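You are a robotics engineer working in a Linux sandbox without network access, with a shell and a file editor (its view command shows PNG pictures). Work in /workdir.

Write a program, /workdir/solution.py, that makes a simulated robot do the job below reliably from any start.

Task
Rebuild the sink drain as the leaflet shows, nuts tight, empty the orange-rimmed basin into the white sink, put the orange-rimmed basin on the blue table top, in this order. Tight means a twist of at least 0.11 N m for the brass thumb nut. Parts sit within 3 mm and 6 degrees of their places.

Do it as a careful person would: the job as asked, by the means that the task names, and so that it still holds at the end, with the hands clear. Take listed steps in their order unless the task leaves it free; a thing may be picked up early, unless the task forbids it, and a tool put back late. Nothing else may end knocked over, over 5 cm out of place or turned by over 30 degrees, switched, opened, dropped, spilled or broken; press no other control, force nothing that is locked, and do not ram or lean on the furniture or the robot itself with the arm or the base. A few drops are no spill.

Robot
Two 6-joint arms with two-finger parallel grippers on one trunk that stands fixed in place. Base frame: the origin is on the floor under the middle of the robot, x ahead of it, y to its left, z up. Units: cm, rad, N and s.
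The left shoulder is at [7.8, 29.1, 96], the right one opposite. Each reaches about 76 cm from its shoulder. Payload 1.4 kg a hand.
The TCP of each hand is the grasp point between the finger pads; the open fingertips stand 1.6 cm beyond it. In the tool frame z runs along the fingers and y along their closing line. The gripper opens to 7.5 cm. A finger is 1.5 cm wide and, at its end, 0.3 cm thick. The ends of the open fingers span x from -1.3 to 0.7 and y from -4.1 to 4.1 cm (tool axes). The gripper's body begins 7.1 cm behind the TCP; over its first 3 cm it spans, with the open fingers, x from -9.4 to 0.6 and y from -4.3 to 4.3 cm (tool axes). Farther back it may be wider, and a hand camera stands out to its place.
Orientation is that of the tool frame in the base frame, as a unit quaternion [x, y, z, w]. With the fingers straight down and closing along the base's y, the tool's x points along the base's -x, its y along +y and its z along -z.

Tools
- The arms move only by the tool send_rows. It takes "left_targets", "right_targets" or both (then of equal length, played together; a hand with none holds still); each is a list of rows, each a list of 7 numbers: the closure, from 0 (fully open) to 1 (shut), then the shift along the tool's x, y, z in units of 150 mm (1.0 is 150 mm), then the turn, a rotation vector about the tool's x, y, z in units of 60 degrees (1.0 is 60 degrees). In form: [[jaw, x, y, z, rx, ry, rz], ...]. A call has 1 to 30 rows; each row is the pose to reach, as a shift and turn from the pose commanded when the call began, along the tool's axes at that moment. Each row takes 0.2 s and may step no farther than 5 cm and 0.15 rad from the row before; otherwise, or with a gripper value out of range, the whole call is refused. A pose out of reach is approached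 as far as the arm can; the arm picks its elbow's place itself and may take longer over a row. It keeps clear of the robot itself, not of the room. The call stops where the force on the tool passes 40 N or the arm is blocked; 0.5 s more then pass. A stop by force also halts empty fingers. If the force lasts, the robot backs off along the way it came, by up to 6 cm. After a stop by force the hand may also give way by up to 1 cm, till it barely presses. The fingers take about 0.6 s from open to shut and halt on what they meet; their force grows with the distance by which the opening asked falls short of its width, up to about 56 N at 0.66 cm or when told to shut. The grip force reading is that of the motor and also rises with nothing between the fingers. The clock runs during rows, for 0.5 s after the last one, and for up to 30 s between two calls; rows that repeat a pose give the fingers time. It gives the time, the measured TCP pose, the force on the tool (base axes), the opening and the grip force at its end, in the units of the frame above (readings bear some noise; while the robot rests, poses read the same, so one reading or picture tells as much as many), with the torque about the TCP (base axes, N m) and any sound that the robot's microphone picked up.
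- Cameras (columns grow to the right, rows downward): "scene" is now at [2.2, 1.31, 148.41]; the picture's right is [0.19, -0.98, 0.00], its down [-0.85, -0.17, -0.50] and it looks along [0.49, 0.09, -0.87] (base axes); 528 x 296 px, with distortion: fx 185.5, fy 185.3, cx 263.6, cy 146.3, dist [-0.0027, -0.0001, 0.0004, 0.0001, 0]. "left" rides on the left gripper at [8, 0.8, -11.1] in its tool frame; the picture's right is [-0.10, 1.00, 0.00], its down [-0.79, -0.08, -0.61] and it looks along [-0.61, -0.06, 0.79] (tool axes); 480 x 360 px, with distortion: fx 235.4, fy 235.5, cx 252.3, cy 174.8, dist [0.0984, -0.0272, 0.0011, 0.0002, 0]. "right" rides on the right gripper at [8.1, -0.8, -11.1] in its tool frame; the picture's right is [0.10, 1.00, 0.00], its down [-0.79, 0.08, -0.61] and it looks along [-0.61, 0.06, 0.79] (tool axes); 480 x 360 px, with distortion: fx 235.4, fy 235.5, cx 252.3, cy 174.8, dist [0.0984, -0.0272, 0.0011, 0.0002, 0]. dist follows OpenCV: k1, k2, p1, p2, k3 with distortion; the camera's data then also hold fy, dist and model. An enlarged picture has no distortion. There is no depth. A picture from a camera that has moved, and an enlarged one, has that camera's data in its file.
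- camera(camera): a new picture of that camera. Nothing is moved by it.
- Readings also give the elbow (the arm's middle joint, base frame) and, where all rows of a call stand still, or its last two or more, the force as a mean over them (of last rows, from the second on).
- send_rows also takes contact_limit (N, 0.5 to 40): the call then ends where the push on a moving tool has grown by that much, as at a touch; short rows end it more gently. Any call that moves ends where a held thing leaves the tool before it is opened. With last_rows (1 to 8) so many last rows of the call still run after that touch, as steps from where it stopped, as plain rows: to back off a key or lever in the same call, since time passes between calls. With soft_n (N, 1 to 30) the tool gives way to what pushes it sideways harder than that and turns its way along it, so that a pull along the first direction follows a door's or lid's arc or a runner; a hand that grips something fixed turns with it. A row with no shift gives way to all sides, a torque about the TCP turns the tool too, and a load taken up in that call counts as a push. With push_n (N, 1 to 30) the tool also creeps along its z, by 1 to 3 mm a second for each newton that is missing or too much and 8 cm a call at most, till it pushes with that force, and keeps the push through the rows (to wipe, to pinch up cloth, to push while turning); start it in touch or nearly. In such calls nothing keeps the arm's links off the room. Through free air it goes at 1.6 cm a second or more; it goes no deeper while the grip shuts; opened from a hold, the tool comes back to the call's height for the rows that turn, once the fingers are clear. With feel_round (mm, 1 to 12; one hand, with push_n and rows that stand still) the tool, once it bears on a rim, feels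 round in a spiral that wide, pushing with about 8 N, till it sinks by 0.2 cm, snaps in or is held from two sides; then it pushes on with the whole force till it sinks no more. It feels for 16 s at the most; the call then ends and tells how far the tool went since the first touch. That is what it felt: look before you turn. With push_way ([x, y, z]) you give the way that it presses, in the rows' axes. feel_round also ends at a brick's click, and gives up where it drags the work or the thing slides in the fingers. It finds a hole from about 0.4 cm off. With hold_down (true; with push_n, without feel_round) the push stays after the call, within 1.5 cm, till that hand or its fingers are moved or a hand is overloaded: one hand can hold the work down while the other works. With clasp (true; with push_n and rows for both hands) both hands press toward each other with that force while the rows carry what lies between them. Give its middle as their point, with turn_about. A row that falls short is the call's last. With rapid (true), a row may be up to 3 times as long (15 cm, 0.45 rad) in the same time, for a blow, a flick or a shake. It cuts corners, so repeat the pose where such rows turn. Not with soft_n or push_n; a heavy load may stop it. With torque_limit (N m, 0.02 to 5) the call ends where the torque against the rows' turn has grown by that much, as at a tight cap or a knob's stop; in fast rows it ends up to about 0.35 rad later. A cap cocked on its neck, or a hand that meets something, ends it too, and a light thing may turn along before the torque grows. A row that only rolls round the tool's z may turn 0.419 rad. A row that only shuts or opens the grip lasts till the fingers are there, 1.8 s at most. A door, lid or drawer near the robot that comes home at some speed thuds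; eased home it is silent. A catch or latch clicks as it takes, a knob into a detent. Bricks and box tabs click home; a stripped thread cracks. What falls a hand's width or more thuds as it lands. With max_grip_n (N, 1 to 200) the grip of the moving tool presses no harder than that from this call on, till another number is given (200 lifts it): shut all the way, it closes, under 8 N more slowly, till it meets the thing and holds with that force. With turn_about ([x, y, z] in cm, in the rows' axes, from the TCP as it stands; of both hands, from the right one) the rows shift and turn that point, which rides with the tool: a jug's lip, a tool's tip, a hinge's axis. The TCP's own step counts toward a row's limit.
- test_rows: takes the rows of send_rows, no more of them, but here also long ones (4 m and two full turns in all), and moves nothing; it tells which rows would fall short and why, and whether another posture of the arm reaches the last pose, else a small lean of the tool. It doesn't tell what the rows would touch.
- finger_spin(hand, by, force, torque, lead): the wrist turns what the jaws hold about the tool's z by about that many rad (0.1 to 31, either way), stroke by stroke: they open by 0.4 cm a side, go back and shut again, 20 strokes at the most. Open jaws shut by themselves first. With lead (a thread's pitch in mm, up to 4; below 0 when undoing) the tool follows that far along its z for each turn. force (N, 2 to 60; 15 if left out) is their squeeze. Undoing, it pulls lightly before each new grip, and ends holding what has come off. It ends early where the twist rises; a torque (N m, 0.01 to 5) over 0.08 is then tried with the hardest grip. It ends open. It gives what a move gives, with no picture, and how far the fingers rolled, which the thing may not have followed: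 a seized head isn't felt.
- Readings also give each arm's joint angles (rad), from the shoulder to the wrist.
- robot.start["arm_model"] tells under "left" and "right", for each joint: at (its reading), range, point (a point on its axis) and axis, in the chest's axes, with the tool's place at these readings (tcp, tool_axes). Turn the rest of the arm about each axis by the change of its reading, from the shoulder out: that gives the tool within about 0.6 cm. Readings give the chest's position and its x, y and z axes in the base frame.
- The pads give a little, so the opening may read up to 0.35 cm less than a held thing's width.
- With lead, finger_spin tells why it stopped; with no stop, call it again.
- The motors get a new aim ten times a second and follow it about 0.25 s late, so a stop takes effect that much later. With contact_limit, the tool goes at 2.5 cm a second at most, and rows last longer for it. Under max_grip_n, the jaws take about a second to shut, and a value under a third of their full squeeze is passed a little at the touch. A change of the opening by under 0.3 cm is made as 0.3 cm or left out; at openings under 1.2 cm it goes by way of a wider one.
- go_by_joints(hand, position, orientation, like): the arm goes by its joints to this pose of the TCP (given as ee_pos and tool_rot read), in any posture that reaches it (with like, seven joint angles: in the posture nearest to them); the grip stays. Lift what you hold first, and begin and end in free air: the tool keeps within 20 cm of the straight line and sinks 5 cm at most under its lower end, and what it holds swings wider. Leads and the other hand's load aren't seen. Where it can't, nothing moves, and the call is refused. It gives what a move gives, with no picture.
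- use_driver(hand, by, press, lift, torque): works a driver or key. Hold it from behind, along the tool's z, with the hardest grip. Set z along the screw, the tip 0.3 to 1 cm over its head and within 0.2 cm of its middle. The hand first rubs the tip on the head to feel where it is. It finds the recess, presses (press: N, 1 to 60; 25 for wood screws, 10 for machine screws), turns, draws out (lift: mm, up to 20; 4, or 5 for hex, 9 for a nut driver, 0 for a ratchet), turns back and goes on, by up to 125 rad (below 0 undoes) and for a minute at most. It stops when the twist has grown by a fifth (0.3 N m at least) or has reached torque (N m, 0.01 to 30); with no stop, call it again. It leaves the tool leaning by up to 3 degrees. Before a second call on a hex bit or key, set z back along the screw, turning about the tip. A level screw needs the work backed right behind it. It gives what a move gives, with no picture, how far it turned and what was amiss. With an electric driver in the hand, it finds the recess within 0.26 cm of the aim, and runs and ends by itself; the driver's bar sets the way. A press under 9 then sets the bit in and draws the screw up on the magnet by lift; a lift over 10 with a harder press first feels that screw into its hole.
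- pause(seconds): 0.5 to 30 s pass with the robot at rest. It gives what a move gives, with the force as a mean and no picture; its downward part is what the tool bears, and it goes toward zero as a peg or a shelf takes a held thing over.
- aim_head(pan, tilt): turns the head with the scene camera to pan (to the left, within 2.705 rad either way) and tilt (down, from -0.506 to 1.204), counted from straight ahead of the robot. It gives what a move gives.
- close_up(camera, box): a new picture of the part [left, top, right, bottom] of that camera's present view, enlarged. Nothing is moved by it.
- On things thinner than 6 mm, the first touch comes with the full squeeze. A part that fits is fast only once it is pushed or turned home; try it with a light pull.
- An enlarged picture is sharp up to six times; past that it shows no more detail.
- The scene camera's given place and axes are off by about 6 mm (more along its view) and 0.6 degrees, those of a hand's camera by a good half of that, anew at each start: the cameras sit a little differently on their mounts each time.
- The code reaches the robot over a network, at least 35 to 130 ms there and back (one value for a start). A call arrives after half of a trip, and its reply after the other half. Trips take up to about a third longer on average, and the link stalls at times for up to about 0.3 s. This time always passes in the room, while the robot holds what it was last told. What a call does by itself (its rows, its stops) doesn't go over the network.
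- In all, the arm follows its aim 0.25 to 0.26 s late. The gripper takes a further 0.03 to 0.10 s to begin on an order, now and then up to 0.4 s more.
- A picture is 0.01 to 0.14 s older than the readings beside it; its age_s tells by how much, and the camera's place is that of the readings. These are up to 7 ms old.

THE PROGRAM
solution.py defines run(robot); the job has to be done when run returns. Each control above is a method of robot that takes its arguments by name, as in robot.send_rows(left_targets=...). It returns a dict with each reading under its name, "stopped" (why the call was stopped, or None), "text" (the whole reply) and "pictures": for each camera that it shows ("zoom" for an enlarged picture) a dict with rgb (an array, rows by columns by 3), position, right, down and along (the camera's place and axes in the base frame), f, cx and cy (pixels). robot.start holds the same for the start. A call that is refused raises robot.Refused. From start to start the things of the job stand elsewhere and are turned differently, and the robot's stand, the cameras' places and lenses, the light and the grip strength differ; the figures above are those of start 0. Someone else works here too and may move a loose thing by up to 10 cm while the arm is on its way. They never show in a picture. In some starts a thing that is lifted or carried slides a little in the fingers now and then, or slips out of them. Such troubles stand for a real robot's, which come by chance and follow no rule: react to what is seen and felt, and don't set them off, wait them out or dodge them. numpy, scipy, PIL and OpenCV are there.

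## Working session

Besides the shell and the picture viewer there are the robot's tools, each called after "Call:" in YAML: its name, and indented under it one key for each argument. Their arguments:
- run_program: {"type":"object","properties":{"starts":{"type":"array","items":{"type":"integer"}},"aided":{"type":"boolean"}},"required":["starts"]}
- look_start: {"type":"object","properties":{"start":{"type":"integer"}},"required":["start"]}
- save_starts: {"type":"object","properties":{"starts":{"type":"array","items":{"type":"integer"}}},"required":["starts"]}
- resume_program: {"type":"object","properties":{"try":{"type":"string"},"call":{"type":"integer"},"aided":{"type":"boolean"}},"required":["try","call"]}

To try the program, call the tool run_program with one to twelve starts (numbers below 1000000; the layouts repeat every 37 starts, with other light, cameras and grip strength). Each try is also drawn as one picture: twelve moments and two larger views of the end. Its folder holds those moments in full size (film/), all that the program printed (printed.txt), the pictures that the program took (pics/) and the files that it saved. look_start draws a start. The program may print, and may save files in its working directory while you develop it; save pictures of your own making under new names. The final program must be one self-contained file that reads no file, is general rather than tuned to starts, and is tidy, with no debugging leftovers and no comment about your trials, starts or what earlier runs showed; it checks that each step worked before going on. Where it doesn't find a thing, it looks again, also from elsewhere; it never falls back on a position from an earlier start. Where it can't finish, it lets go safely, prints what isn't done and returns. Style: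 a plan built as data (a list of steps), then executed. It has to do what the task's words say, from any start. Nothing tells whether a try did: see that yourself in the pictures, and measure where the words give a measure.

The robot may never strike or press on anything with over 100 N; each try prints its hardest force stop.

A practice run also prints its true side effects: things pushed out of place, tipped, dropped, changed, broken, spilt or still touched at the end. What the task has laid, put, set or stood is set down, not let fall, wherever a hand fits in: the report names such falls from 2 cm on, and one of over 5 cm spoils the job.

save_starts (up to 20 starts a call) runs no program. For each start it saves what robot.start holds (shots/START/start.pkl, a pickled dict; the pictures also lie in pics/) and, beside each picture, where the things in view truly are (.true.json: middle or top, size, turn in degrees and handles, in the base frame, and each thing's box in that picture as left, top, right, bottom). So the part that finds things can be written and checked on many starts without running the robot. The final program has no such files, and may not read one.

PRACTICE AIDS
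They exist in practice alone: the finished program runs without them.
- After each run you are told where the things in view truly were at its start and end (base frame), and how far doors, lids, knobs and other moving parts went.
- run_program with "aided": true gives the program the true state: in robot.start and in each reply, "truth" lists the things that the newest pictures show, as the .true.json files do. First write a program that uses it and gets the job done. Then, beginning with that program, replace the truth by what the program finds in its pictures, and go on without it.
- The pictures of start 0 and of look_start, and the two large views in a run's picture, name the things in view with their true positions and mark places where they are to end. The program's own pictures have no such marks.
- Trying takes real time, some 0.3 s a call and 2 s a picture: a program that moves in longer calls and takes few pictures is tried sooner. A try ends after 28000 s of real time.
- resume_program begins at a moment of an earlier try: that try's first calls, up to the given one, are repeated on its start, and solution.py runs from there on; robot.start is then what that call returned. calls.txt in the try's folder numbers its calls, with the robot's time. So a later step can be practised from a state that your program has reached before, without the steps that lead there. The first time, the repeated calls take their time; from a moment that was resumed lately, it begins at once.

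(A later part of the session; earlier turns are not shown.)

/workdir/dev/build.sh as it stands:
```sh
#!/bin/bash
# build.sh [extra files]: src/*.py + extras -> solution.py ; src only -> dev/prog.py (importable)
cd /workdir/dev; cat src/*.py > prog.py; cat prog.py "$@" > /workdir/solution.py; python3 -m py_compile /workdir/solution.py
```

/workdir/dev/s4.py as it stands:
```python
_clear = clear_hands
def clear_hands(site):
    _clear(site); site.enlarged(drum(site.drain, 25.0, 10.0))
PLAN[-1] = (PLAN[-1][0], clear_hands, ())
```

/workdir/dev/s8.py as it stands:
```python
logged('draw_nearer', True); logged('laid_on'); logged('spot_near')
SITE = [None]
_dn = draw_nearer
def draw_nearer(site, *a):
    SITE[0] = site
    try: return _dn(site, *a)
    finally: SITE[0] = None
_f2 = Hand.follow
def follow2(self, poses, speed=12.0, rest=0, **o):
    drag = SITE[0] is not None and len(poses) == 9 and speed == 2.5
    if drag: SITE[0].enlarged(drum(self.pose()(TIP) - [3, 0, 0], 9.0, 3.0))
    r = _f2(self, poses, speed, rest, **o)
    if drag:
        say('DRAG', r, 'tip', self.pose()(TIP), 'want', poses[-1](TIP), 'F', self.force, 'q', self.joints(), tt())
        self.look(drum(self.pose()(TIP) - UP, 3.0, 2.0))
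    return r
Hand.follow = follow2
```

```bash
cd /workdir/dev; grep -v "fit#" ../runs/059_start24/lines.txt | awk '/put in the trap cup/,/float ball/' | cut -c1-215 | head -120
```

```text
[42 82s p17] ===== put in the trap cup
[45 90s p18] survey grate[48.1 49.7] sieve[51.7 17. ] funnel[61.  14.9] cup[59.  28.8] ring[40.5 20.6] ball[31.1 25.8] nut[44.5 39.8] nut[78.1 10.1] cup[58.2 27.4 76. ] y48.0 t0
[45 90s p18] > take  cup 3 [52.65 -3.81 67.  ]
[45 90s p18] < best_hand  cup P[59.02 28.77 74.  ] t0.00 [52.65 -3.81 67.  ] = (L (0.33 -0.02 0.45))  cup[58.2 27.4 76. ] y48.0 t0
[48 99s p19] < spot_near p19 cup [59.02 28.77 74.  ] 3.50 = [58.56 28.99 74.  ]  cup[58.2 27.4 76. ] y48.0 t0
[48 99s p19] < sight_part  L cup P[59.02 28.77 74.  ] t0.00 1.00 = P[58.48 28.99 73.86] t0.01  cup[58.2 27.4 76. ] y48.0 t0
[49 100s p19] creep l tip [58.8  29.69 80.21] miss [-0.08 -0.1  -0.15] F [ 3. -0. -1.] gap 0.67  cup[58.2 27.4 76. ] y48.0 t0
[50 101s p19] creep l tip [58.85 29.31 79.69] miss [-0.14  0.02 -0.42] F [ 0. -0.  1.] gap 0.67  cup[58.2 27.4 76. ] y48.0 t0
[51 102s p19] creep l tip [58.65 29.14 78.71] miss [ 0.06 -0.01 -0.04] F [0. 0. 1.] gap 0.67  cup[58.2 27.4 76. ] y48.0 t0
[52 102s p20] < sight_part  L cup P[58.48 28.99 73.86] t0.01 0.30 = P[58.44 28.95 73.88] t0.01  cup[58.2 27.4 76. ] y48.0 t0
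[53 103s p20] creep l tip [58.71 28.95 78.3 ] miss [-0.03 -0.01 -0.12] F [ 1.  0. -0.] gap 0.67  cup[58.2 27.4 76. ] y48.0 t0
[54 104s p20] creep l tip [58.65 28.9  77.54] miss [ 0.02  0.04 -0.01] F [-0.  0.  0.] gap 0.67  cup[58.2 27.4 76. ] y48.0 t0
[55 105s p20] creep l tip [58.68 28.84 76.88] miss [-0.01  0.1   0.  ] F [-1.  0.  1.] gap 0.67  cup[58.2 27.4 76. ] y48.0 t0
[56 111s p20] set_gap l 2.45 -> 1.96 0N cup[58.2 27.4 76. ] y47.0 t1
[58 113s p21] sight_held True p21 moved [0.04 0.03 0.07] held [57.93 29.03 74.88] ax[ 2.  -0.9] yaw 0.1 cup[57.6 27.5 77. ] y46.0 t1
[58 113s p21] < take = L  cup[57.6 27.5 77. ] y46.0 t1
[58 113s p21] > lower_in  L [0. 0. 0.] -0.23 -6.90
[60 119s p21] creep l tip [53.32 -3.21 73.05] miss [-0.02 -0.06 -0.21] F [-4.  4.  2.] gap 1.96 held [53.11 -3.14 69.96] ax[ 0.4 -0.1] cup[52.4 -4.2 71.9] y35.0 t1
[61 120s p21] creep l tip [53.28 -3.27 72.11] miss [-0.12 -0.14  0.12] F [ 5. -4. -2.] gap 1.96 held [53.09 -3.22 69.03] ax[0.1 0.2] cup[52.3 -4.4 70.8] y35.0 t1
[62 120s p22] sight_held True p22 moved [ 0.09 -0.04  0.4 ] held [53.18 -3.3  68.63] ax[ 4.4 -0.8] yaw -11.7 cup[52.1 -4.3 70.6] y35.0 t1
[62 120s p22] < sight_drain  L p22 [52.65 -3.81 67.  ] = [52.59 -3.82 67.01]  cup[52.1 -4.3 70.6] y35.0 t1
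[63 121s p22] creep l tip [52.41 -3.31 71.67] miss [ 0.27 -0.17  0.47] F [ 1. -2. -0.] gap 2.00 held [52.53 -3.37 68.19] ax[ 0.8 -0.3] cup[51.5 -4.3 70.3] y35.0 t5
[64 122s p22] creep l tip [52.43 -3.52 71.75] miss [ 0.14 -0.08 -0.01] F [-0.  1.  0.] gap 2.00 held [52.55 -3.6  68.27] ax[ 0.7 -0. ] cup[51.6 -4.5 70.5] y35.0 t5
[65 122s p23] sight_held True p23 moved [-0.01 -0.    0.01] held [52.57 -3.6  68.27] ax[0.6 0. ] yaw -11.6 cup[51.6 -4.5 70.5] y35.0 t5
[65 122s p23] < sight_drain  L p23 [52.59 -3.82 67.01] = [52.58 -3.86 67.  ]  cup[51.6 -4.5 70.5] y35.0 t5
[66 123s p23] creep l tip [52.63 -3.99 71.92] miss [-0.22  0.22 -0.54] F [ 1. -1.  0.] gap 2.00 held [52.81 -4.08 68.44] ax[-0.   0.2] cup[51.7 -5.1 70.6] y35.0 t6
[66 123s p23] > lower_to L f 0.90 -6.90
[67 124s p23] creep l tip [52.53 -3.8  71.1 ] miss [-0.11  0.02 -0.22] F [-2.  1.  2.] gap 2.00 held [52.7  -3.88 67.62] ax[0.1 0.1] cup[51.6 -5.  69.8] y35.0 t6
[68 124s p23] creep l tip [52.44 -3.84 70.49] miss [-0.01  0.05 -0.11] F [ 0. -0.  1.] gap 2.00 held [52.6  -3.91 67.01] ax[0.2 0. ] cup[51.5 -4.9 69.2] y35.0 t6
[69 125s p23] creep l tip [52.32 -3.88 69.94] miss [ 0.1   0.1  -0.06] F [-0.  0.  0.] gap 2.00 held [52.48 -3.96 66.46] ax[0.2 0. ] cup[51.5 -4.9 68.7] y35.0 t5
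[70 126s p23] creep l tip [52.32 -3.83 69.31] miss [0.1  0.05 0.07] F [-1.  0. -1.] gap 2.00 held [52.48 -3.91 65.83] ax[0.2 0. ] cup[51.5 -4.9 68. ] y35.0 t5
[71 127s p23] creep l tip [52.25 -3.73 68.3 ] miss [ 0.18 -0.06  0.08] F [-4.  3.  1.] gap 2.00 held [52.4  -3.8  64.82] ax[ 0.3 -0.1] cup[51.4 -4.8 67. ] y35.0 t5
[72 128s p23] creep l tip [52.4  -3.74 67.36] miss [ 0.03 -0.06  0.02] F [-2.  3.  1.] gap 2.00 held [52.56 -3.81 63.87] ax[ 0.3 -0.1] cup[51.5 -4.9 66.1] y35.0 t5
[73 129s p23] creep l tip [52.55 -3.93 66.46] miss [-0.13  0.15 -0.08] F [-1.  1.  1.] gap 2.00 held [52.71 -4.01 62.98] ax[0.1 0.1] cup[51.7 -5.  65.2] y35.0 t6
[74 130s p23] creep l tip [52.54 -4.   65.58] miss [-0.13  0.23 -0.21] F [-2.  3.  0.] gap 2.00 held [52.72 -4.09 62.1 ] ax[-0.1  0.2] cup[51.8 -5.1 64.3] y35.0 t6
[75 131s p23] creep l tip [52.67 -3.95 64.7 ] miss [-0.3   0.19 -0.32] F [-1.  1.  0.] gap 2.00 held [52.88 -4.05 61.22] ax[-0.6  0.4] cup[51.8 -5.1 63.4] y35.0 t6
[76 132s p23] creep l tip [52.6  -4.05 64.24] miss [-0.23  0.29 -0.66] F [-4.  4.  3.] gap 2.00 held [52.81 -4.15 60.76] ax[-0.7  0.4] cup[51.9 -5.  63. ] y35.0 t7
[76 132s p23] < lower_to = -6.24  cup[51.9 -5.  63. ] y35.0 t7
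[78 134s p23] creep l tip [52.61 -4.02 64.45] miss [-0.58  0.4   0.78] F [ 3. -2. -3.] gap 2.00 held [52.9  -4.2  60.98] ax[-1.9  1.6] cup[51.9 -5.  63.1] y35.0 t7
[79 135s p23] creep l tip [52.65 -4.04 64.53] miss [-0.64  0.43  0.3 ] F [ 6. -3. -4.] gap 2.00 held [52.96 -4.24 61.06] ax[-2.3  2. ] cup[51.9 -5.  63.1] y35.0 t8
[80 136s p23] creep l tip [52.65 -3.95 64.51] miss [-0.67  0.37 -0.03] F [ 5. -5. -3.] gap 2.00 held [52.99 -4.17 61.04] ax[-2.8  2.4] cup[51.9 -5.  63.1] y35.0 t8
[80 136s p23] > lower_to L f -5.99 -6.90
[81 136s p23] creep l tip [52.61 -4.05 64.5 ] miss [-0.63  0.48 -0.94] F [ 4. -2.  1.] gap 2.00 held [52.95 -4.28 61.03] ax[-2.9  2.5] cup[51.9 -5.  63.1] y35.0 t8
[81 136s p23] < lower_to = -5.96  cup[51.9 -5.  63.1] y35.0 t8
[83 139s p23] creep l tip [52.4  -3.71 66.73] miss [ 0.13  0.   -1.23] F [-1.  0.  2.] gap 2.04 held [52.72 -3.93 63.26] ax[-2.3  2.3] cup[51.6 -4.8 65.4] y34.0 t6
[84 140s p23] creep l tip [52.57 -3.8  65.91] miss [-0.05  0.09 -0.81] F [0. 0. 1.] gap 2.04 held [52.89 -4.01 62.44] ax[-2.6  2.3] cup[51.7 -4.9 64.6] y34.0 t7
[85 140s p23] creep l tip [52.61 -3.82 65.33] miss [-0.1   0.12 -0.58] F [ 0. -0.  1.] gap 2.04 held [52.95 -4.04 61.87] ax[-2.8  2.4] cup[51.8 -4.9 64. ] y34.0 t7
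[85 140s p23] > lower_to L f -5.71 -6.90
[86 142s p23] creep l tip [52.68 -3.89 64.48] miss [-0.18  0.2  -0.73] F [-1. -0.  3.] gap 2.04 held [53.02 -4.13 61.02] ax[-2.9  2.6] cup[51.9 -5.  63.2] y34.0 t7
[86 142s p23] < lower_to = -5.98  cup[51.9 -5.  63.2] y34.0 t7
[88 144s p23] creep l tip [52.47 -3.95 65.49] miss [-0.46  0.15 -0.02] F [ 2. -1. -0.] gap 2.04 held [52.86 -4.21 62.04] ax[-3.6  3.1] cup[51.8 -4.9 64.1] y35.0 t8
[89 144s p23] creep l tip [52.44 -3.98 65.38] miss [-0.44  0.19 -0.31] F [ 2. -1.  1.] gap 2.04 held [52.84 -4.25 61.92] ax[-3.8  3.2] cup[51.8 -4.9 64.1] y35.0 t8
[90 145s p23] creep l tip [52.42 -3.99 65.29] miss [-0.44  0.22 -0.57] F [ 2. -1.  0.] gap 2.04 held [52.84 -4.28 61.84] ax[-4.1  3.5] cup[51.8 -4.9 64. ] y35.0 t9
[90 145s p23] > lower_to L f -5.73 -6.90
[91 146s p23] creep l tip [52.42 -4.05 64.89] miss [-0.47  0.29 -1.17] F [-0.  0.  4.] gap 2.04 held [52.87 -4.35 61.44] ax[-4.6  3.7] cup[51.9 -5.  63.6] y35.0 t9
[91 146s p23] < lower_to = -5.56  cup[51.9 -5.  63.6] y35.0 t9
[93 149s p23] creep l tip [52.35 -3.73 66.36] miss [-0.04  0.38 -0.48] F [1. 0. 1.] gap 2.04 held [52.81 -4.05 62.92] ax[-4.7  3.9] cup[51.7 -4.8 65. ] y35.0 t10
[94 149s p23] creep l tip [52.49 -3.62 65.84] miss [-0.2   0.29 -0.36] F [-0.  1.  2.] gap 2.04 held [52.97 -3.95 62.4 ] ax[-5.   4.2] cup[51.7 -4.9 64.5] y35.0 t10
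[95 150s p23] creep l tip [52.51 -3.72 65.47] miss [-0.23  0.4  -0.34] F [ 2. -2.  2.] gap 2.04 held [53.   -4.06 62.03] ax[-5.3  4.4] cup[51.8 -4.9 64.2] y35.0 t10
[95 150s p23] > lower_to L f -5.31 -6.90
[96 151s p23] creep l tip [52.56 -3.71 65.04] miss [-0.31  0.41 -0.92] F [-1.  2.  4.] gap 2.04 held [53.07 -4.07 61.61] ax[-5.6  4.8] cup[51.8 -5.  63.8] y35.0 t11
[96 151s p23] < lower_to = -5.38  cup[51.8 -5.  63.8] y35.0 t11
[98 154s p23] creep l tip [52.35 -3.55 66.33] miss [-0.39  0.34 -0.29] F [ 1. -1.  2.] gap 2.04 held [52.89 -3.94 62.91] ax[-6.1  5.3] cup[51.6 -4.8 65. ] y34.0 t12
[99 154s p23] creep l tip [52.36 -3.6  66.13] miss [-0.42  0.4  -0.5 ] F [ 2. -2.  2.] gap 2.04 held [52.92 -4.   62.71] ax[-6.4  5.4] cup[51.7 -4.8 64.8] y35.0 t12
[100 155s p23] creep l tip [52.4  -3.62 65.73] miss [-0.48  0.44 -0.46] F [ 1. -2.  4.] gap 2.04 held [52.99 -4.05 62.32] ax[-6.9  5.9] cup[51.7 -4.9 64.4] y35.0 t13
[100 155s p23] > lower_to L f -5.13 -6.90
[101 156s p23] creep l tip [52.47 -3.66 65.25] miss [-0.59  0.51 -0.98] F [ 1. -1.  5.] gap 2.07 held [53.09 -4.11 61.85] ax[-7.5  6.3] cup[51.8 -4.9 64. ] y35.0 t14
[101 156s p23] < lower_to = -5.15  cup[51.8 -4.9 64. ] y35.0 t14
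[103 158s p23] creep l tip [52.18 -3.64 66.31] miss [-0.12 -0.03 -0.06] F [ 2. -2.  2.] gap 2.07 held [52.78 -4.09 62.9 ] ax[-7.2  6.1] cup[51.6 -4.8 65. ] y35.0 t14
[104 159s p23] creep l tip [52.22 -3.71 66.05] miss [-0.16  0.04 -0.2 ] F [ 3. -2.  2.] gap 2.07 held [52.82 -4.16 62.64] ax[-7.2  6.2] cup[51.7 -4.8 64.7] y35.0 t14
[105 160s p23] creep l tip [52.22 -3.79 65.77] miss [-0.18  0.13 -0.27] F [ 3. -1.  2.] gap 2.07 held [52.84 -4.25 62.37] ax[-7.4  6.4] cup[51.7 -4.9 64.5] y35.0 t14
[105 160s p23] > lower_to L f -4.90 -6.90
[106 161s p23] creep l tip [52.36 -3.77 65.27] miss [-0.33  0.11 -0.77] F [-1.  1.  6.] gap 2.07 held [52.99 -4.23 61.87] ax[-7.6  6.4] cup[51.8 -4.9 64. ] y35.0 t14
[106 161s p23] < lower_to = -5.12  cup[51.8 -4.9 64. ] y35.0 t14
[108 163s p23] creep l tip [51.98 -3.57 66.5 ] miss [-0.57  0.34 -0.24] F [ 2. -1.  2.] gap 2.07 held [52.66 -4.09 63.11] ax[-8.5  7.3] cup[51.6 -4.7 65.2] y35.0 t16
[109 164s p23] creep l tip [51.98 -3.69 66.39] miss [-0.59  0.48 -0.55] F [ 4. -4.  1.] gap 2.07 held [52.68 -4.23 63.02] ax[-8.8  7.7] cup[51.6 -4.8 65.1] y35.0 t16
[110 165s p23] creep l tip [51.96 -3.69 66.1 ] miss [-0.6   0.51 -0.62] F [ 4. -2.  4.] gap 2.07 held [52.7  -4.26 62.74] ax[-9.4  8.1] cup[51.6 -4.8 64.9] y35.0 t17
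[110 165s p23] > lower_to L f -4.87 -6.90
[111 166s p23] creep l tip [52.1  -3.67 65.45] miss [-0.8   0.51 -0.99] F [ 1. -1.  7.] gap 2.07 held [52.9  -4.26 62.11] ax[-10.3   8.5] cup[51.8 -4.9 64.3] y36.0 t18
[111 166s p23] < lower_to = -4.89  cup[51.8 -4.9 64.3] y36.0 t18
[113 168s p23] creep l tip [52.01 -3.38 66.28] miss [ 0.32 -0.02  0.19] F [ 3. -3.  3.] gap 2.07 held [52.75 -3.95 62.92] ax[-9.4  8.1] cup[51.6 -4.8 65.1] y35.0 t17
[114 169s p23] creep l tip [52.07 -3.45 66.07] miss [0.26 0.02 0.01] F [ 1. -2.  3.] gap 2.07 held [52.81 -4.   62.7 ] ax[-9.3  7.9] cup[51.6 -4.8 64.8] y35.0 t17
[115 170s p23] creep l tip [52.2  -3.44 65.82] miss [ 0.15  0.02 -0.09] F [ 2. -2.  3.] gap 2.07 held [52.92 -3.99 62.45] ax[-9.2  7.9] cup[51.7 -4.8 64.6] y35.0 t17
[115 170s p23] > lower_to L f -4.64 -6.90
[116 171s p23] creep l tip [52.3  -3.55 65.37] miss [ 0.05  0.12 -0.64] F [ 0. -0.  7.] gap 2.07 held [53.02 -4.1  62.  ] ax[-9.   7.9] cup[51.8 -4.9 64.2] y35.0 t17
[116 171s p23] < lower_to = -4.99  cup[51.8 -4.9 64.2] y35.0 t17
[118 173s p23] creep l tip [51.93 -3.62 66.1 ] miss [-0.19 -0.16  0.27] F [ 2. -1.  3.] gap 2.07 held [52.66 -4.18 62.73] ax[-9.1  8.1] cup[51.6 -4.8 64.9] y35.0 t18
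[119 174s p23] creep l tip [51.99 -3.56 65.97] miss [-0.25 -0.24 -0.  ] F [ 2. -1.  5.] gap 2.07 held [52.72 -4.11 62.6 ] ax[-9.3  7.9] cup[51.7 -4.8 64.8] y36.0 t18
[120 175s p23] creep l tip [51.97 -3.76 65.75] miss [-0.24 -0.04 -0.14] F [ 3. -2.  3.] gap 2.11 held [52.71 -4.31 62.39] ax[-9.6  7.9] cup[51.7 -4.8 64.5] y36.0 t18
[120 175s p23] > lower_to L f -4.74 -6.90
[121 176s p23] creep l tip [52.07 -3.81 65.49] miss [-0.36  0.   -0.88] F [ 1. -1.  7.] gap 2.11 held [52.83 -4.35 62.13] ax[-9.8  7.7] cup[51.8 -4.9 64.2] y36.0 t18
[121 176s p23] < lower_to = -4.86  cup[51.8 -4.9 64.2] y36.0 t18
[123 178s p23] creep l tip [51.84 -3.29 66.44] miss [0.07 0.52 0.04] F [ 3. -4.  2.] gap 2.11 held [52.63 -3.89 63.1 ] ax[-10.2   8.7] cup[51.5 -4.7 65.2] y36.0 t19
[124 179s p23] creep l tip [51.93 -3.24 66.34] miss [-0.02  0.47 -0.26] F [ 1. -3.  4.] gap 2.11 held [52.71 -3.84 62.99] ax[-10.1   8.8] cup[51.5 -4.7 65.2] y35.0 t19
[125 180s p23] creep l tip [52.   -3.25 66.04] miss [-0.1   0.51 -0.33] F [ 2. -3.  4.] gap 2.11 held [52.79 -3.88 62.71] ax[-10.3   9.2] cup[51.6 -4.8 64.9] y35.0 t20
[125 180s p23] > lower_to L f -4.61 -6.90
[126 181s p23] creep l tip [52.13 -3.39 65.42] miss [-0.25  0.69 -0.71] F [ 2. -2.  6.] gap 2.11 held [52.94 -4.06 62.09] ax[-10.6   9.8] cup[51.8 -4.9 64.3] y35.0 t21
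[126 181s p23] < lower_to = -4.90  cup[51.8 -4.9 64.3] y35.0 t21
[128 183s p23] creep l tip [51.66 -3.45 66.36] miss [-0.31 -0.01  0.06] F [ 6. -4.  0.] gap 2.11 held [52.47 -4.12 63.03] ax[-10.7   9.9] cup[51.6 -4.7 65.2] y36.0 t21
[129 184s p23] creep l tip [51.72 -3.4  66.3 ] miss [-0.4  -0.05 -0.29] F [ 6. -4.  3.] gap 2.11 held [52.56 -4.07 62.98] ax[-10.9   9.9] cup[51.6 -4.7 65.1] y36.0 t21
[130 185s p23]   >> send_rows stopped in row 1 (left hand): the arm was blocked (hand on something outside); the commanded pose is now the measured one
[130 185s p23] TROUBLE the left hand was stopped cup[51.9 -4.9 65.1] y36.0 t23
[130 185s p23] > let_go  R 96.40
[130 185s p23] < let_go = None  cup[51.9 -4.9 65.1] y36.0 t23
[130 185s p23] > lower_in  L [0. 0. 0.] 0.17 -6.60
[132 190s p23] creep l tip [52.46 -2.9  72.81] miss [ 0.52 -0.35  0.43] F [-2.  2.  0.] gap 2.11 held [52.56 -2.86 69.32] ax[ 1.3 -0.8] cup[51.7 -4.1 71.4] y56.0 t5
[133 191s p23] creep l tip [52.48 -3.3  72.27] miss [ 0.4  -0.1   0.37] F [-2.  2.  1.] gap 2.11 held [52.57 -3.26 68.78] ax[ 1.5 -0.8] cup[51.7 -4.4 70.9] y56.0 t5
[134 191s p24] sight_held True p24 moved [0.01 0.05 0.22] held [52.67 -3.2  68.59] ax[ 0.6 -1.3] yaw 10.6 cup[51.7 -4.4 70.9] y56.0 t5
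[134 191s p24] < sight_drain  L p24 [52.65 -3.81 67.  ] = [52.49 -3.84 66.97]  cup[51.7 -4.4 70.9] y56.0 t5
[135 192s p24] creep l tip [52.44 -3.49 72.16] miss [ 0.11 -0.18  0.14] F [-3.  2.  0.] gap 2.11 held [52.59 -3.38 68.48] ax[ 1.3 -1.3] cup[51.7 -4.6 70.7] y56.0 t5
[136 193s p24] creep l tip [52.43 -3.74 71.92] miss [ 0.   -0.07 -0.02] F [-1.  1.  0.] gap 2.11 held [52.59 -3.63 68.24] ax[ 1.2 -1.2] cup[51.7 -4.9 70.5] y56.0 t5
[137 193s p25] sight_held True p25 moved [0.   0.01 0.01] held [52.59 -3.62 68.23] ax[ 1.2 -1.3] yaw 10.8 cup[51.7 -4.9 70.5] y56.0 t5
[137 193s p25] < sight_drain  L p25 [52.49 -3.84 66.97] = [52.49 -3.86 67.  ]  cup[51.7 -4.9 70.5] y56.0 t5
[138 194s p25] creep l tip [52.36 -3.77 71.32] miss [-0.01 -0.19  0.28] F [ 4. -4. -2.] gap 2.15 held [52.51 -3.67 67.63] ax[ 1.3 -1. ] cup[51.4 -5.  69.8] y56.0 t5
[138 194s p25] > lower_to L f 0.90 -6.60
[139 195s p25] creep l tip [52.34 -4.03 71.3 ] miss [ 0.    0.07 -0.21] F [-1.  1. -0.] gap 2.15 held [52.49 -3.93 67.62] ax[ 1.3 -1.1] cup[51.6 -5.1 69.8] y56.0 t5
[140 196s p25] creep l tip [52.31 -3.99 70.7 ] miss [ 0.04  0.04 -0.11] F [-1.  1.  1.] gap 2.15 held [52.46 -3.89 67.02] ax[ 1.3 -1.1] cup[51.5 -5.1 69.2] y56.0 t5
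[141 196s p25] creep l tip [52.37 -3.82 70.22] miss [-0.02 -0.14 -0.13] F [ 3. -3. -1.] gap 2.15 held [52.51 -3.71 66.53] ax[ 1.4 -1.1] cup[51.5 -5.1 68.7] y56.0 t4
[142 197s p25] creep l tip [52.22 -3.98 69.62] miss [ 0.13  0.02 -0.03] F [-0.  0.  1.] gap 2.15 held [52.36 -3.88 65.93] ax[ 1.4 -1. ] cup[51.5 -5.1 68.2] y56.0 t4
[143 198s p25] creep l tip [52.33 -4.02 68.63] miss [ 0.02  0.07 -0.04] F [-0.  1.  0.] gap 2.15 held [52.48 -3.92 64.94] ax[ 1.3 -1. ] cup[51.6 -5.2 67.2] y56.0 t5
```

```bash
cd /workdir; grep -H -E "slipped|slid in" runs/04[7-9]_*/lines.txt runs/05*/lines.txt | grep TROUBLE | cut -c6-190; grep -H "again" runs/05[68]_*/printed.txt | cut -c6-150
```

```text
047_start16/lines.txt:[245 403s p53] TROUBLE the sieve slipped out of the fingers sieve[59.8 17.5 74.7] y-24.0 t0
048_start44/lines.txt:[171 270s p39] TROUBLE the ring slipped out of the fingers ring[47.1 -4.9 64.9] y-178.0 t15
052_start77/lines.txt:[337 481s p70] TROUBLE the nut slipped out of the fingers nut[32.6 47.4 74.7] y-66.0 t0 nut2[50.4 27.9 74.7] y86.0 t180
052_start79/lines.txt:[223 346s p51] TROUBLE the sieve slipped out of the fingers sieve[44.2 13.7 74.7] y-59.0 t0
053_start82/lines.txt:[457 962s p84] TROUBLE the basin slid in the fingers basin[ 40.  -33.   81.2] y-161.0 t9
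053_start85/lines.txt:[207 347s p44] TROUBLE the ring slipped out of the fingers ring[55.4 24.  74.6] y-91.0 t5
059_start24/lines.txt:[364 509s p70] TROUBLE the nut slipped out of the fingers nut[49.3 33.2 74.8] y80.0 t90 nut2[77.3  8.8 74.7] y-86.0 t0
056_start21/printed.txt:Going at it again, as the funnel is not seen in the fingers.
056_start21/printed.txt:Going at it again, as the funnel is not seen in the fingers.
056_start21/printed.txt:Going at it again, as the funnel needs another grip.
056_start23/printed.txt:Going at it again, as the funnel does not stand where it was seen.
056_start24/printed.txt:Going at it again, as no hand can grip the nut.
056_start24/printed.txt:Going at it again, as no hand can grip the nut.
056_start24/printed.txt:Going at it again, as no hand can grip the nut.
056_start24/printed.txt:Going at it again, as no hand can grip the nut.
056_start24/printed.txt:Going at it again, as no hand can grip the nut.
056_start24/printed.txt:Going at it again, as no hand can grip the nut.
056_start26/printed.txt:Going at it again, as the ring does not stand where it was seen.
056_start27/printed.txt:Going at it again, as the cup needs another grip.
058_start29/printed.txt:Going at it again, as the cup needs another grip.
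058_start29/printed.txt:Going at it again, as the nut does not stand where it was seen.
058_start31/printed.txt:Going at it again, as the nut does not stand where it was seen.
058_start31/printed.txt:Going at it again, as the fingers did not get down to the nut.
058_start32/printed.txt:Going at it again, as the basin slid in the fingers.
058_start33/printed.txt:Going at it again, as the nut slipped out of the fingers.
058_start33/printed.txt:Going at it again, as the nut slipped out of the fingers.
058_start33/printed.txt:Going at it again, as the nut does not stand where it was seen.
058_start34/printed.txt:Going at it again, as the sieve does not stand where it was seen.
058_start35/printed.txt:Going at it again, as no hand can look straight down on the part.
058_start35/printed.txt:Going at it again, as no hand can look straight down on the part.
058_start35/printed.txt:Going at it again, as no hand can look straight down on the part.
058_start35/printed.txt:Going at it again, as no hand can look straight down on the part.
058_start35/printed.txt:Going at it again, as no hand can look straight down on the part.
058_start35/printed.txt:Going at it again, as no hand can look straight down on the part.
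```

```bash
cd /workdir/dev; ./build.sh dbg.py wrap.py s4.py s8.py; python3 unused.py 2>&1 | tail -5
```

```text
always given follow speed
always given __init__ p
always given __init__ R
always given __init__ white
2580 lines; >120: 21 >130: 19 546
```

Call:
run_program:
  starts: [98,172,209,99,100,101,102,103]
  aided: true

```text
start 98: the program ran to its end; ended at 1796 s after 1103 calls; force stops 0; side effects: none; picture: runs/060_start98/film.png
truly, at the start (base frame, cm): teal trap cup middle [58.2, 27.4, 76.0], turned 48.0 degrees; orange float ball middle [30.4, 24.5, 75.1], turned -30.0 degrees; black seal ring middle [39.9, 19.4, 74.4], turned -101.0 degrees; blue dip funnel middle [59.9, 13.6, 75.7], turned -36.0 degrees; yellow hair sieve middle [50.8, 15.8, 74.7], turned -77.0 degrees; cream drain grate middle [47.1, 47.9, 75.1], turned 101.0 degrees; brass thumb nut middle [43.6, 38.2, 74.7], turned 8.0 degrees; brass thumb nut middle [77.3, 8.8, 74.7], turned -86.0 degrees; orange-rimmed basin middle [48.8, -35.3, 79.8], turned 46.0 degrees; blue table top top [62.9, -5.0, 74.0], turned -90.0 degrees; grey ball rest middle [35.9, 28.0, 74.2], turned -90.0 degrees
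truly, at the end (base frame, cm): orange float ball middle [52.1, -5.1, 60.8], turned -13.0 degrees; black seal ring middle [51.8, -5.1, 64.5], turned -66.0 degrees; yellow hair sieve middle [52.0, -5.1, 65.5], turned -29.0 degrees; cream drain grate middle [51.8, -5.1, 67.5], turned 91.0 degrees; brass thumb nut middle [51.9, -1.1, 67.5], turned -99.0 degrees; brass thumb nut middle [51.9, -8.9, 67.5], turned -87.0 degrees; orange-rimmed basin middle [48.8, -35.6, 79.8], turned 45.0 degrees; blue table top top [62.9, -5.0, 74.0], turned -90.0 degrees; grey ball rest middle [35.9, 28.0, 74.2], turned -90.0 degrees
truly, parts that move: long wall tap lever turns from 0 (shut) to 80 (open) degrees: 0 at the start, 0 to 0 on the way, 0 at the end
Going at it again, as the funnel is not seen in the fingers.
Going at it again, as the funnel is not seen in the fingers.
Going at it again, as the funnel needs another grip.
Going at it again, as the nut stood too far away.
Going at it again, as the nut stood too far away.
Going at it again, as the nut does not stand where it was seen.
[1103 1796s p253] DONE

start 172: the program ran to its end; ended at 1587 s after 955 calls; force stops 0; side effects: none; picture: runs/060_start172/film.png
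truly, at the start (base frame, cm): teal trap cup middle [58.2, 27.4, 76.0], turned 48.0 degrees; orange float ball middle [30.4, 24.5, 75.1], turned -30.0 degrees; black seal ring middle [39.9, 19.4, 74.4], turned -101.0 degrees; blue dip funnel middle [59.9, 13.6, 75.7], turned -36.0 degrees; yellow hair sieve middle [50.9, 15.7, 74.7], turned -77.0 degrees; cream drain grate middle [47.1, 47.9, 75.1], turned 101.0 degrees; brass thumb nut middle [43.6, 38.2, 74.7], turned 8.0 degrees; brass thumb nut middle [77.3, 8.8, 74.7], turned -86.0 degrees; orange-rimmed basin middle [48.8, -35.3, 79.8], turned 46.0 degrees; blue table top top [62.9, -5.0, 74.0], turned -90.0 degrees; grey ball rest middle [35.9, 28.0, 74.2], turned -90.0 degrees
truly, at the end (base frame, cm): teal trap cup middle [51.8, -5.0, 61.3], turned 31.0 degrees; orange float ball middle [51.9, -5.1, 60.8], turned -29.0 degrees; black seal ring middle [51.9, -5.2, 64.5], turned -79.0 degrees; blue dip funnel middle [51.9, -5.2, 64.0], turned -58.0 degrees; yellow hair sieve middle [51.9, -5.1, 65.5], turned -40.0 degrees; cream drain grate middle [51.9, -4.9, 67.5], turned 89.0 degrees; brass thumb nut middle [51.9, -1.1, 67.5], turned -77.0 degrees; brass thumb nut middle [51.9, -8.9, 67.5], turned -91.0 degrees; orange-rimmed basin middle [48.7, -35.6, 79.8], turned 45.0 degrees; blue table top top [62.9, -5.0, 74.0], turned -90.0 degrees; grey ball rest middle [35.9, 28.0, 74.2], turned -90.0 degrees
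truly, parts that move: long wall tap lever turns from 0 (shut) to 80 (open) degrees: 0 at the start, 0 to 0 on the way, 0 at the end
Going at it again, as the nut stood too far away.
Going at it again, as the nut stood too far away.
Going at it again, as the nut does not stand where it was seen.
[955 1586s p213] DONE

start 209: the program ran to its end; ended at 1521 s after 820 calls; force stops 0; side effects: none; picture: runs/060_start209/film.png
truly, at the start (base frame, cm): teal trap cup middle [58.2, 27.4, 76.0], turned 48.0 degrees; orange float ball middle [30.4, 24.5, 75.1], turned -30.0 degrees; black seal ring middle [39.9, 19.4, 74.4], turned -101.0 degrees; blue dip funnel middle [59.9, 13.6, 75.7], turned -36.0 degrees; yellow hair sieve middle [50.9, 15.7, 74.7], turned -77.0 degrees; cream drain grate middle [47.1, 47.9, 75.1], turned 101.0 degrees; brass thumb nut middle [43.6, 38.2, 74.7], turned 8.0 degrees; brass thumb nut middle [77.3, 8.8, 74.7], turned -86.0 degrees; orange-rimmed basin middle [48.8, -35.3, 79.8], turned 46.0 degrees; blue table top top [62.9, -5.0, 74.0], turned -90.0 degrees; grey ball rest middle [35.9, 28.0, 74.2], turned -90.0 degrees
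truly, at the end (base frame, cm): teal trap cup middle [51.8, -5.1, 61.3], turned 31.0 degrees; orange float ball middle [52.0, -5.0, 60.8], turned -3.0 degrees; black seal ring middle [51.8, -5.0, 64.5], turned 158.0 degrees; blue dip funnel middle [51.9, -5.2, 64.0], turned -58.0 degrees; yellow hair sieve middle [51.9, -5.1, 65.5], turned -38.0 degrees; cream drain grate middle [52.0, -5.0, 67.5], turned 89.0 degrees; brass thumb nut middle [51.9, -1.1, 67.5], turned -85.0 degrees; brass thumb nut middle [51.9, -8.9, 67.5], turned 6.0 degrees; orange-rimmed basin middle [48.4, -36.0, 79.8], turned 43.0 degrees; blue table top top [62.9, -5.0, 74.0], turned -90.0 degrees; grey ball rest middle [35.9, 28.0, 74.2], turned -90.0 degrees
truly, parts that move: long wall tap lever turns from 0 (shut) to 80 (open) degrees: 0 at the start, 0 to 0 on the way, 0 at the end
Going at it again, as the ring needs another grip.
Going at it again, as the nut stood too far away.
Going at it again, as the nut does not stand where it was seen.
[820 1521s p157] DONE

start 99: the program ran to its end; ended at 1161 s after 577 calls; force stops 0; side effects: none; picture: runs/060_start99/film.png
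truly, at the start (base frame, cm): teal trap cup middle [27.6, 39.6, 76.0], turned 160.0 degrees; orange float ball middle [21.6, 9.8, 75.5], turned 0.0 degrees; black seal ring middle [33.2, 23.4, 74.4], turned 15.0 degrees; blue dip funnel middle [52.9, 14.2, 75.7], turned 131.0 degrees; yellow hair sieve middle [40.5, 15.2, 74.7], turned 99.0 degrees; cream drain grate middle [51.4, 27.1, 75.1], turned -153.0 degrees; brass thumb nut middle [35.8, 36.1, 74.7], turned -79.0 degrees; brass thumb nut middle [38.0, 39.6, 74.7], turned 171.0 degrees; orange-rimmed basin middle [42.2, -43.2, 79.8], turned -124.0 degrees; blue table top top [52.9, -5.0, 74.0], turned -90.0 degrees; grey ball rest middle [25.9, 28.0, 74.2], turned -90.0 degrees
truly, at the end (base frame, cm): teal trap cup middle [41.8, -5.1, 61.3], turned -180.0 degrees; orange float ball middle [41.8, -5.0, 60.8], turned -83.0 degrees; black seal ring middle [41.8, -5.2, 64.5], turned -28.0 degrees; blue dip funnel middle [41.9, -5.1, 64.0], turned 105.0 degrees; yellow hair sieve middle [41.9, -5.0, 65.5], turned 47.0 degrees; cream drain grate middle [41.8, -4.9, 67.5], turned 91.0 degrees; brass thumb nut middle [41.9, -1.1, 67.5], turned 160.0 degrees; brass thumb nut middle [41.9, -8.9, 67.5], turned 87.0 degrees; orange-rimmed basin middle [42.3, -43.5, 79.8], turned -125.0 degrees; blue table top top [52.9, -5.0, 74.0], turned -90.0 degrees; grey ball rest middle [25.9, 28.0, 74.2], turned -90.0 degrees
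truly, parts that move: long wall tap lever turns from 0 (shut) to 80 (open) degrees: 0 at the start, 0 to 0 on the way, 0 at the end
Going at it again, as the cup is not where it was seen.
[577 1161s p110] DONE

start 100: the program ran to its end; ended at 1089 s after 545 calls; force stops 0; side effects: none; picture: runs/060_start100/film.png
truly, at the start (base frame, cm): teal trap cup middle [31.2, 40.7, 76.0], turned 80.0 degrees; orange float ball middle [22.7, 34.5, 75.1], turned 125.0 degrees; black seal ring middle [36.5, 25.5, 74.4], turned 82.0 degrees; blue dip funnel middle [51.0, 41.6, 75.7], turned 131.0 degrees; yellow hair sieve middle [25.3, 21.1, 74.7], turned -97.0 degrees; cream drain grate middle [51.8, 22.4, 75.1], turned 41.0 degrees; brass thumb nut middle [24.8, 39.8, 74.7], turned 36.0 degrees; brass thumb nut middle [20.7, 26.9, 74.7], turned -90.0 degrees; orange-rimmed basin middle [43.8, -45.1, 79.8], turned -175.0 degrees; blue table top top [52.9, -5.0, 74.0], turned -90.0 degrees; grey ball rest middle [25.9, 28.0, 74.2], turned -90.0 degrees
truly, at the end (base frame, cm): teal trap cup middle [42.0, -5.1, 61.3], turned 32.0 degrees; orange float ball middle [41.9, -5.0, 60.8], turned 117.0 degrees; black seal ring middle [41.7, -5.0, 64.5], turned 22.0 degrees; blue dip funnel middle [41.8, -5.1, 64.0], turned 71.0 degrees; yellow hair sieve middle [41.8, -5.1, 65.5], turned -143.0 degrees; cream drain grate middle [41.9, -5.1, 67.5], turned 92.0 degrees; brass thumb nut middle [41.9, -8.9, 67.5], turned -115.0 degrees; brass thumb nut middle [41.9, -1.1, 67.5], turned 160.0 degrees; orange-rimmed basin middle [43.6, -45.5, 79.8], turned -177.0 degrees; blue table top top [52.9, -5.0, 74.0], turned -90.0 degrees; grey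 ball rest middle [25.9, 28.0, 74.2], turned -90.0 degrees
truly, parts that move: long wall tap lever turns from 0 (shut) to 80 (open) degrees: 0 at the start, 0 to 0 on the way, 0 at the end
Going at it again, as the fingers did not get down to the nut.
[545 1089s p107] DONE

start 101: the program ran to its end; ended at 1104 s after 559 calls; force stops 0; side effects: spilled 4 ml or g; picture: runs/060_start101/film.png
truly, at the start (base frame, cm): teal trap cup middle [45.7, 43.3, 76.0], turned -150.0 degrees; orange float ball middle [30.5, 22.0, 75.1], turned -156.0 degrees; black seal ring middle [41.6, 13.0, 74.4], turned -96.0 degrees; blue dip funnel middle [60.8, 16.4, 75.7], turned 84.0 degrees; yellow hair sieve middle [51.1, 15.8, 74.7], turned -49.0 degrees; cream drain grate middle [53.3, 29.9, 75.1], turned 149.0 degrees; brass thumb nut middle [37.7, 30.5, 74.7], turned -91.0 degrees; brass thumb nut middle [35.5, 12.0, 74.7], turned -37.0 degrees; orange-rimmed basin middle [49.6, -47.2, 79.8], turned 100.0 degrees; blue table top top [62.9, -10.0, 74.0], turned -90.0 degrees; grey ball rest middle [35.9, 23.0, 74.2], turned -90.0 degrees
truly, at the end (base frame, cm): teal trap cup middle [52.0, -10.0, 61.3], turned 163.0 degrees; orange float ball middle [51.8, -9.9, 60.8], turned -155.0 degrees; black seal ring middle [51.9, -9.9, 64.5], turned -89.0 degrees; yellow hair sieve middle [52.0, -10.1, 65.5], turned -69.0 degrees; cream drain grate middle [52.0, -10.0, 67.5], turned 89.0 degrees; brass thumb nut middle [51.9, -13.9, 67.5], turned -154.0 degrees; brass thumb nut middle [51.9, -6.1, 67.5], turned -120.0 degrees; orange-rimmed basin middle [49.7, -47.3, 79.8], turned 100.0 degrees; blue table top top [62.9, -10.0, 74.0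], turned -90.0 degrees; grey ball rest middle [35.9, 23.0, 74.2], turned -90.0 degrees
[559 1104s p107] DONE

start 102: the program ran to its end; ended at 1074 s after 544 calls; force stops 0; side effects: none; picture: runs/060_start102/film.png
truly, at the start (base frame, cm): teal trap cup middle [62.5, 22.0, 76.0], turned -40.0 degrees; orange float ball middle [41.5, 28.7, 75.1], turned 20.0 degrees; black seal ring middle [56.7, 44.7, 74.4], turned 28.0 degrees; blue dip funnel middle [36.6, 13.7, 75.7], turned -23.0 degrees; yellow hair sieve middle [52.6, 18.4, 74.7], turned 89.0 degrees; cream drain grate middle [40.1, 48.4, 75.1], turned 159.0 degrees; brass thumb nut middle [30.5, 22.7, 74.7], turned 65.0 degrees; brass thumb nut middle [48.5, 27.6, 74.7], turned -31.0 degrees; orange-rimmed basin middle [44.8, -47.1, 79.8], turned 13.0 degrees; blue table top top [62.9, -5.0, 74.0], turned -90.0 degrees; grey ball rest middle [35.9, 28.0, 74.2], turned -90.0 degrees
truly, at the end (base frame, cm): orange float ball middle [51.9, -5.1, 60.8], turned 8.0 degrees; black seal ring middle [51.9, -5.1, 64.5], turned -49.0 degrees; blue dip funnel middle [51.9, -5.0, 64.0], turned -38.0 degrees; yellow hair sieve middle [52.0, -5.2, 65.5], turned 65.0 degrees; cream drain grate middle [51.8, -5.0, 67.5], turned 91.0 degrees; brass thumb nut middle [51.9, -8.9, 67.5], turned 8.0 degrees; brass thumb nut middle [51.9, -1.1, 67.5], turned -120.0 degrees; orange-rimmed basin middle [44.5, -47.3, 79.8], turned 11.0 degrees; blue table top top [62.9, -5.0, 74.0], turned -90.0 degrees; grey ball rest middle [35.9, 28.0, 74.2], turned -90.0 degrees
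[544 1074s p102] DONE

start 103: the program ran to its end; ended at 1115 s after 561 calls; force stops 0; side effects: none; picture: runs/060_start103/film.png
truly, at the start (base frame, cm): teal trap cup middle [22.9, 41.3, 76.0], turned 79.0 degrees; orange float ball middle [29.6, 48.4, 75.1], turned -13.0 degrees; black seal ring middle [43.1, 48.2, 74.4], turned -53.0 degrees; blue dip funnel middle [44.3, 30.3, 75.7], turned -76.0 degrees; yellow hair sieve middle [29.9, 23.3, 74.7], turned -5.0 degrees; cream drain grate middle [34.0, 35.7, 75.1], turned -93.0 degrees; brass thumb nut middle [22.8, 22.1, 74.7], turned -172.0 degrees; brass thumb nut middle [40.8, 23.3, 74.7], turned 166.0 degrees; orange-rimmed basin middle [43.5, -35.3, 79.8], turned 4.0 degrees; blue table top top [52.9, 0.0, 74.0], turned -90.0 degrees; grey ball rest middle [25.9, 33.0, 74.2], turned -90.0 degrees
truly, at the end (base frame, cm): teal trap cup middle [41.8, 0.1, 61.3], turned -60.0 degrees; orange float ball middle [42.1, 0.1, 60.8], turned -61.0 degrees; black seal ring middle [42.1, 0.0, 64.5], turned -146.0 degrees; blue dip funnel middle [42.0, -0.1, 64.0], turned -129.0 degrees; yellow hair sieve middle [41.9, 0.1, 65.5], turned -9.0 degrees; cream drain grate middle [41.9, -0.1, 67.5], turned -90.0 degrees; brass thumb nut middle [41.9, -3.9, 67.5], turned 44.0 degrees; brass thumb nut middle [41.9, 3.9, 67.5], turned 119.0 degrees; orange-rimmed basin middle [43.6, -35.6, 79.8], turned 2.0 degrees; blue table top top [52.9, 0.0, 74.0], turned -90.0 degrees; grey ball rest middle [25.9, 33.0, 74.2], turned -90.0 degrees
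truly, parts that move: long wall tap lever turns from 0 (shut) to 80 (open) degrees: 0 at the start, 0 to 0 on the way, 0 at the end
Going at it again, as the cup needs another grip.
[561 1115s p111] DONE
```

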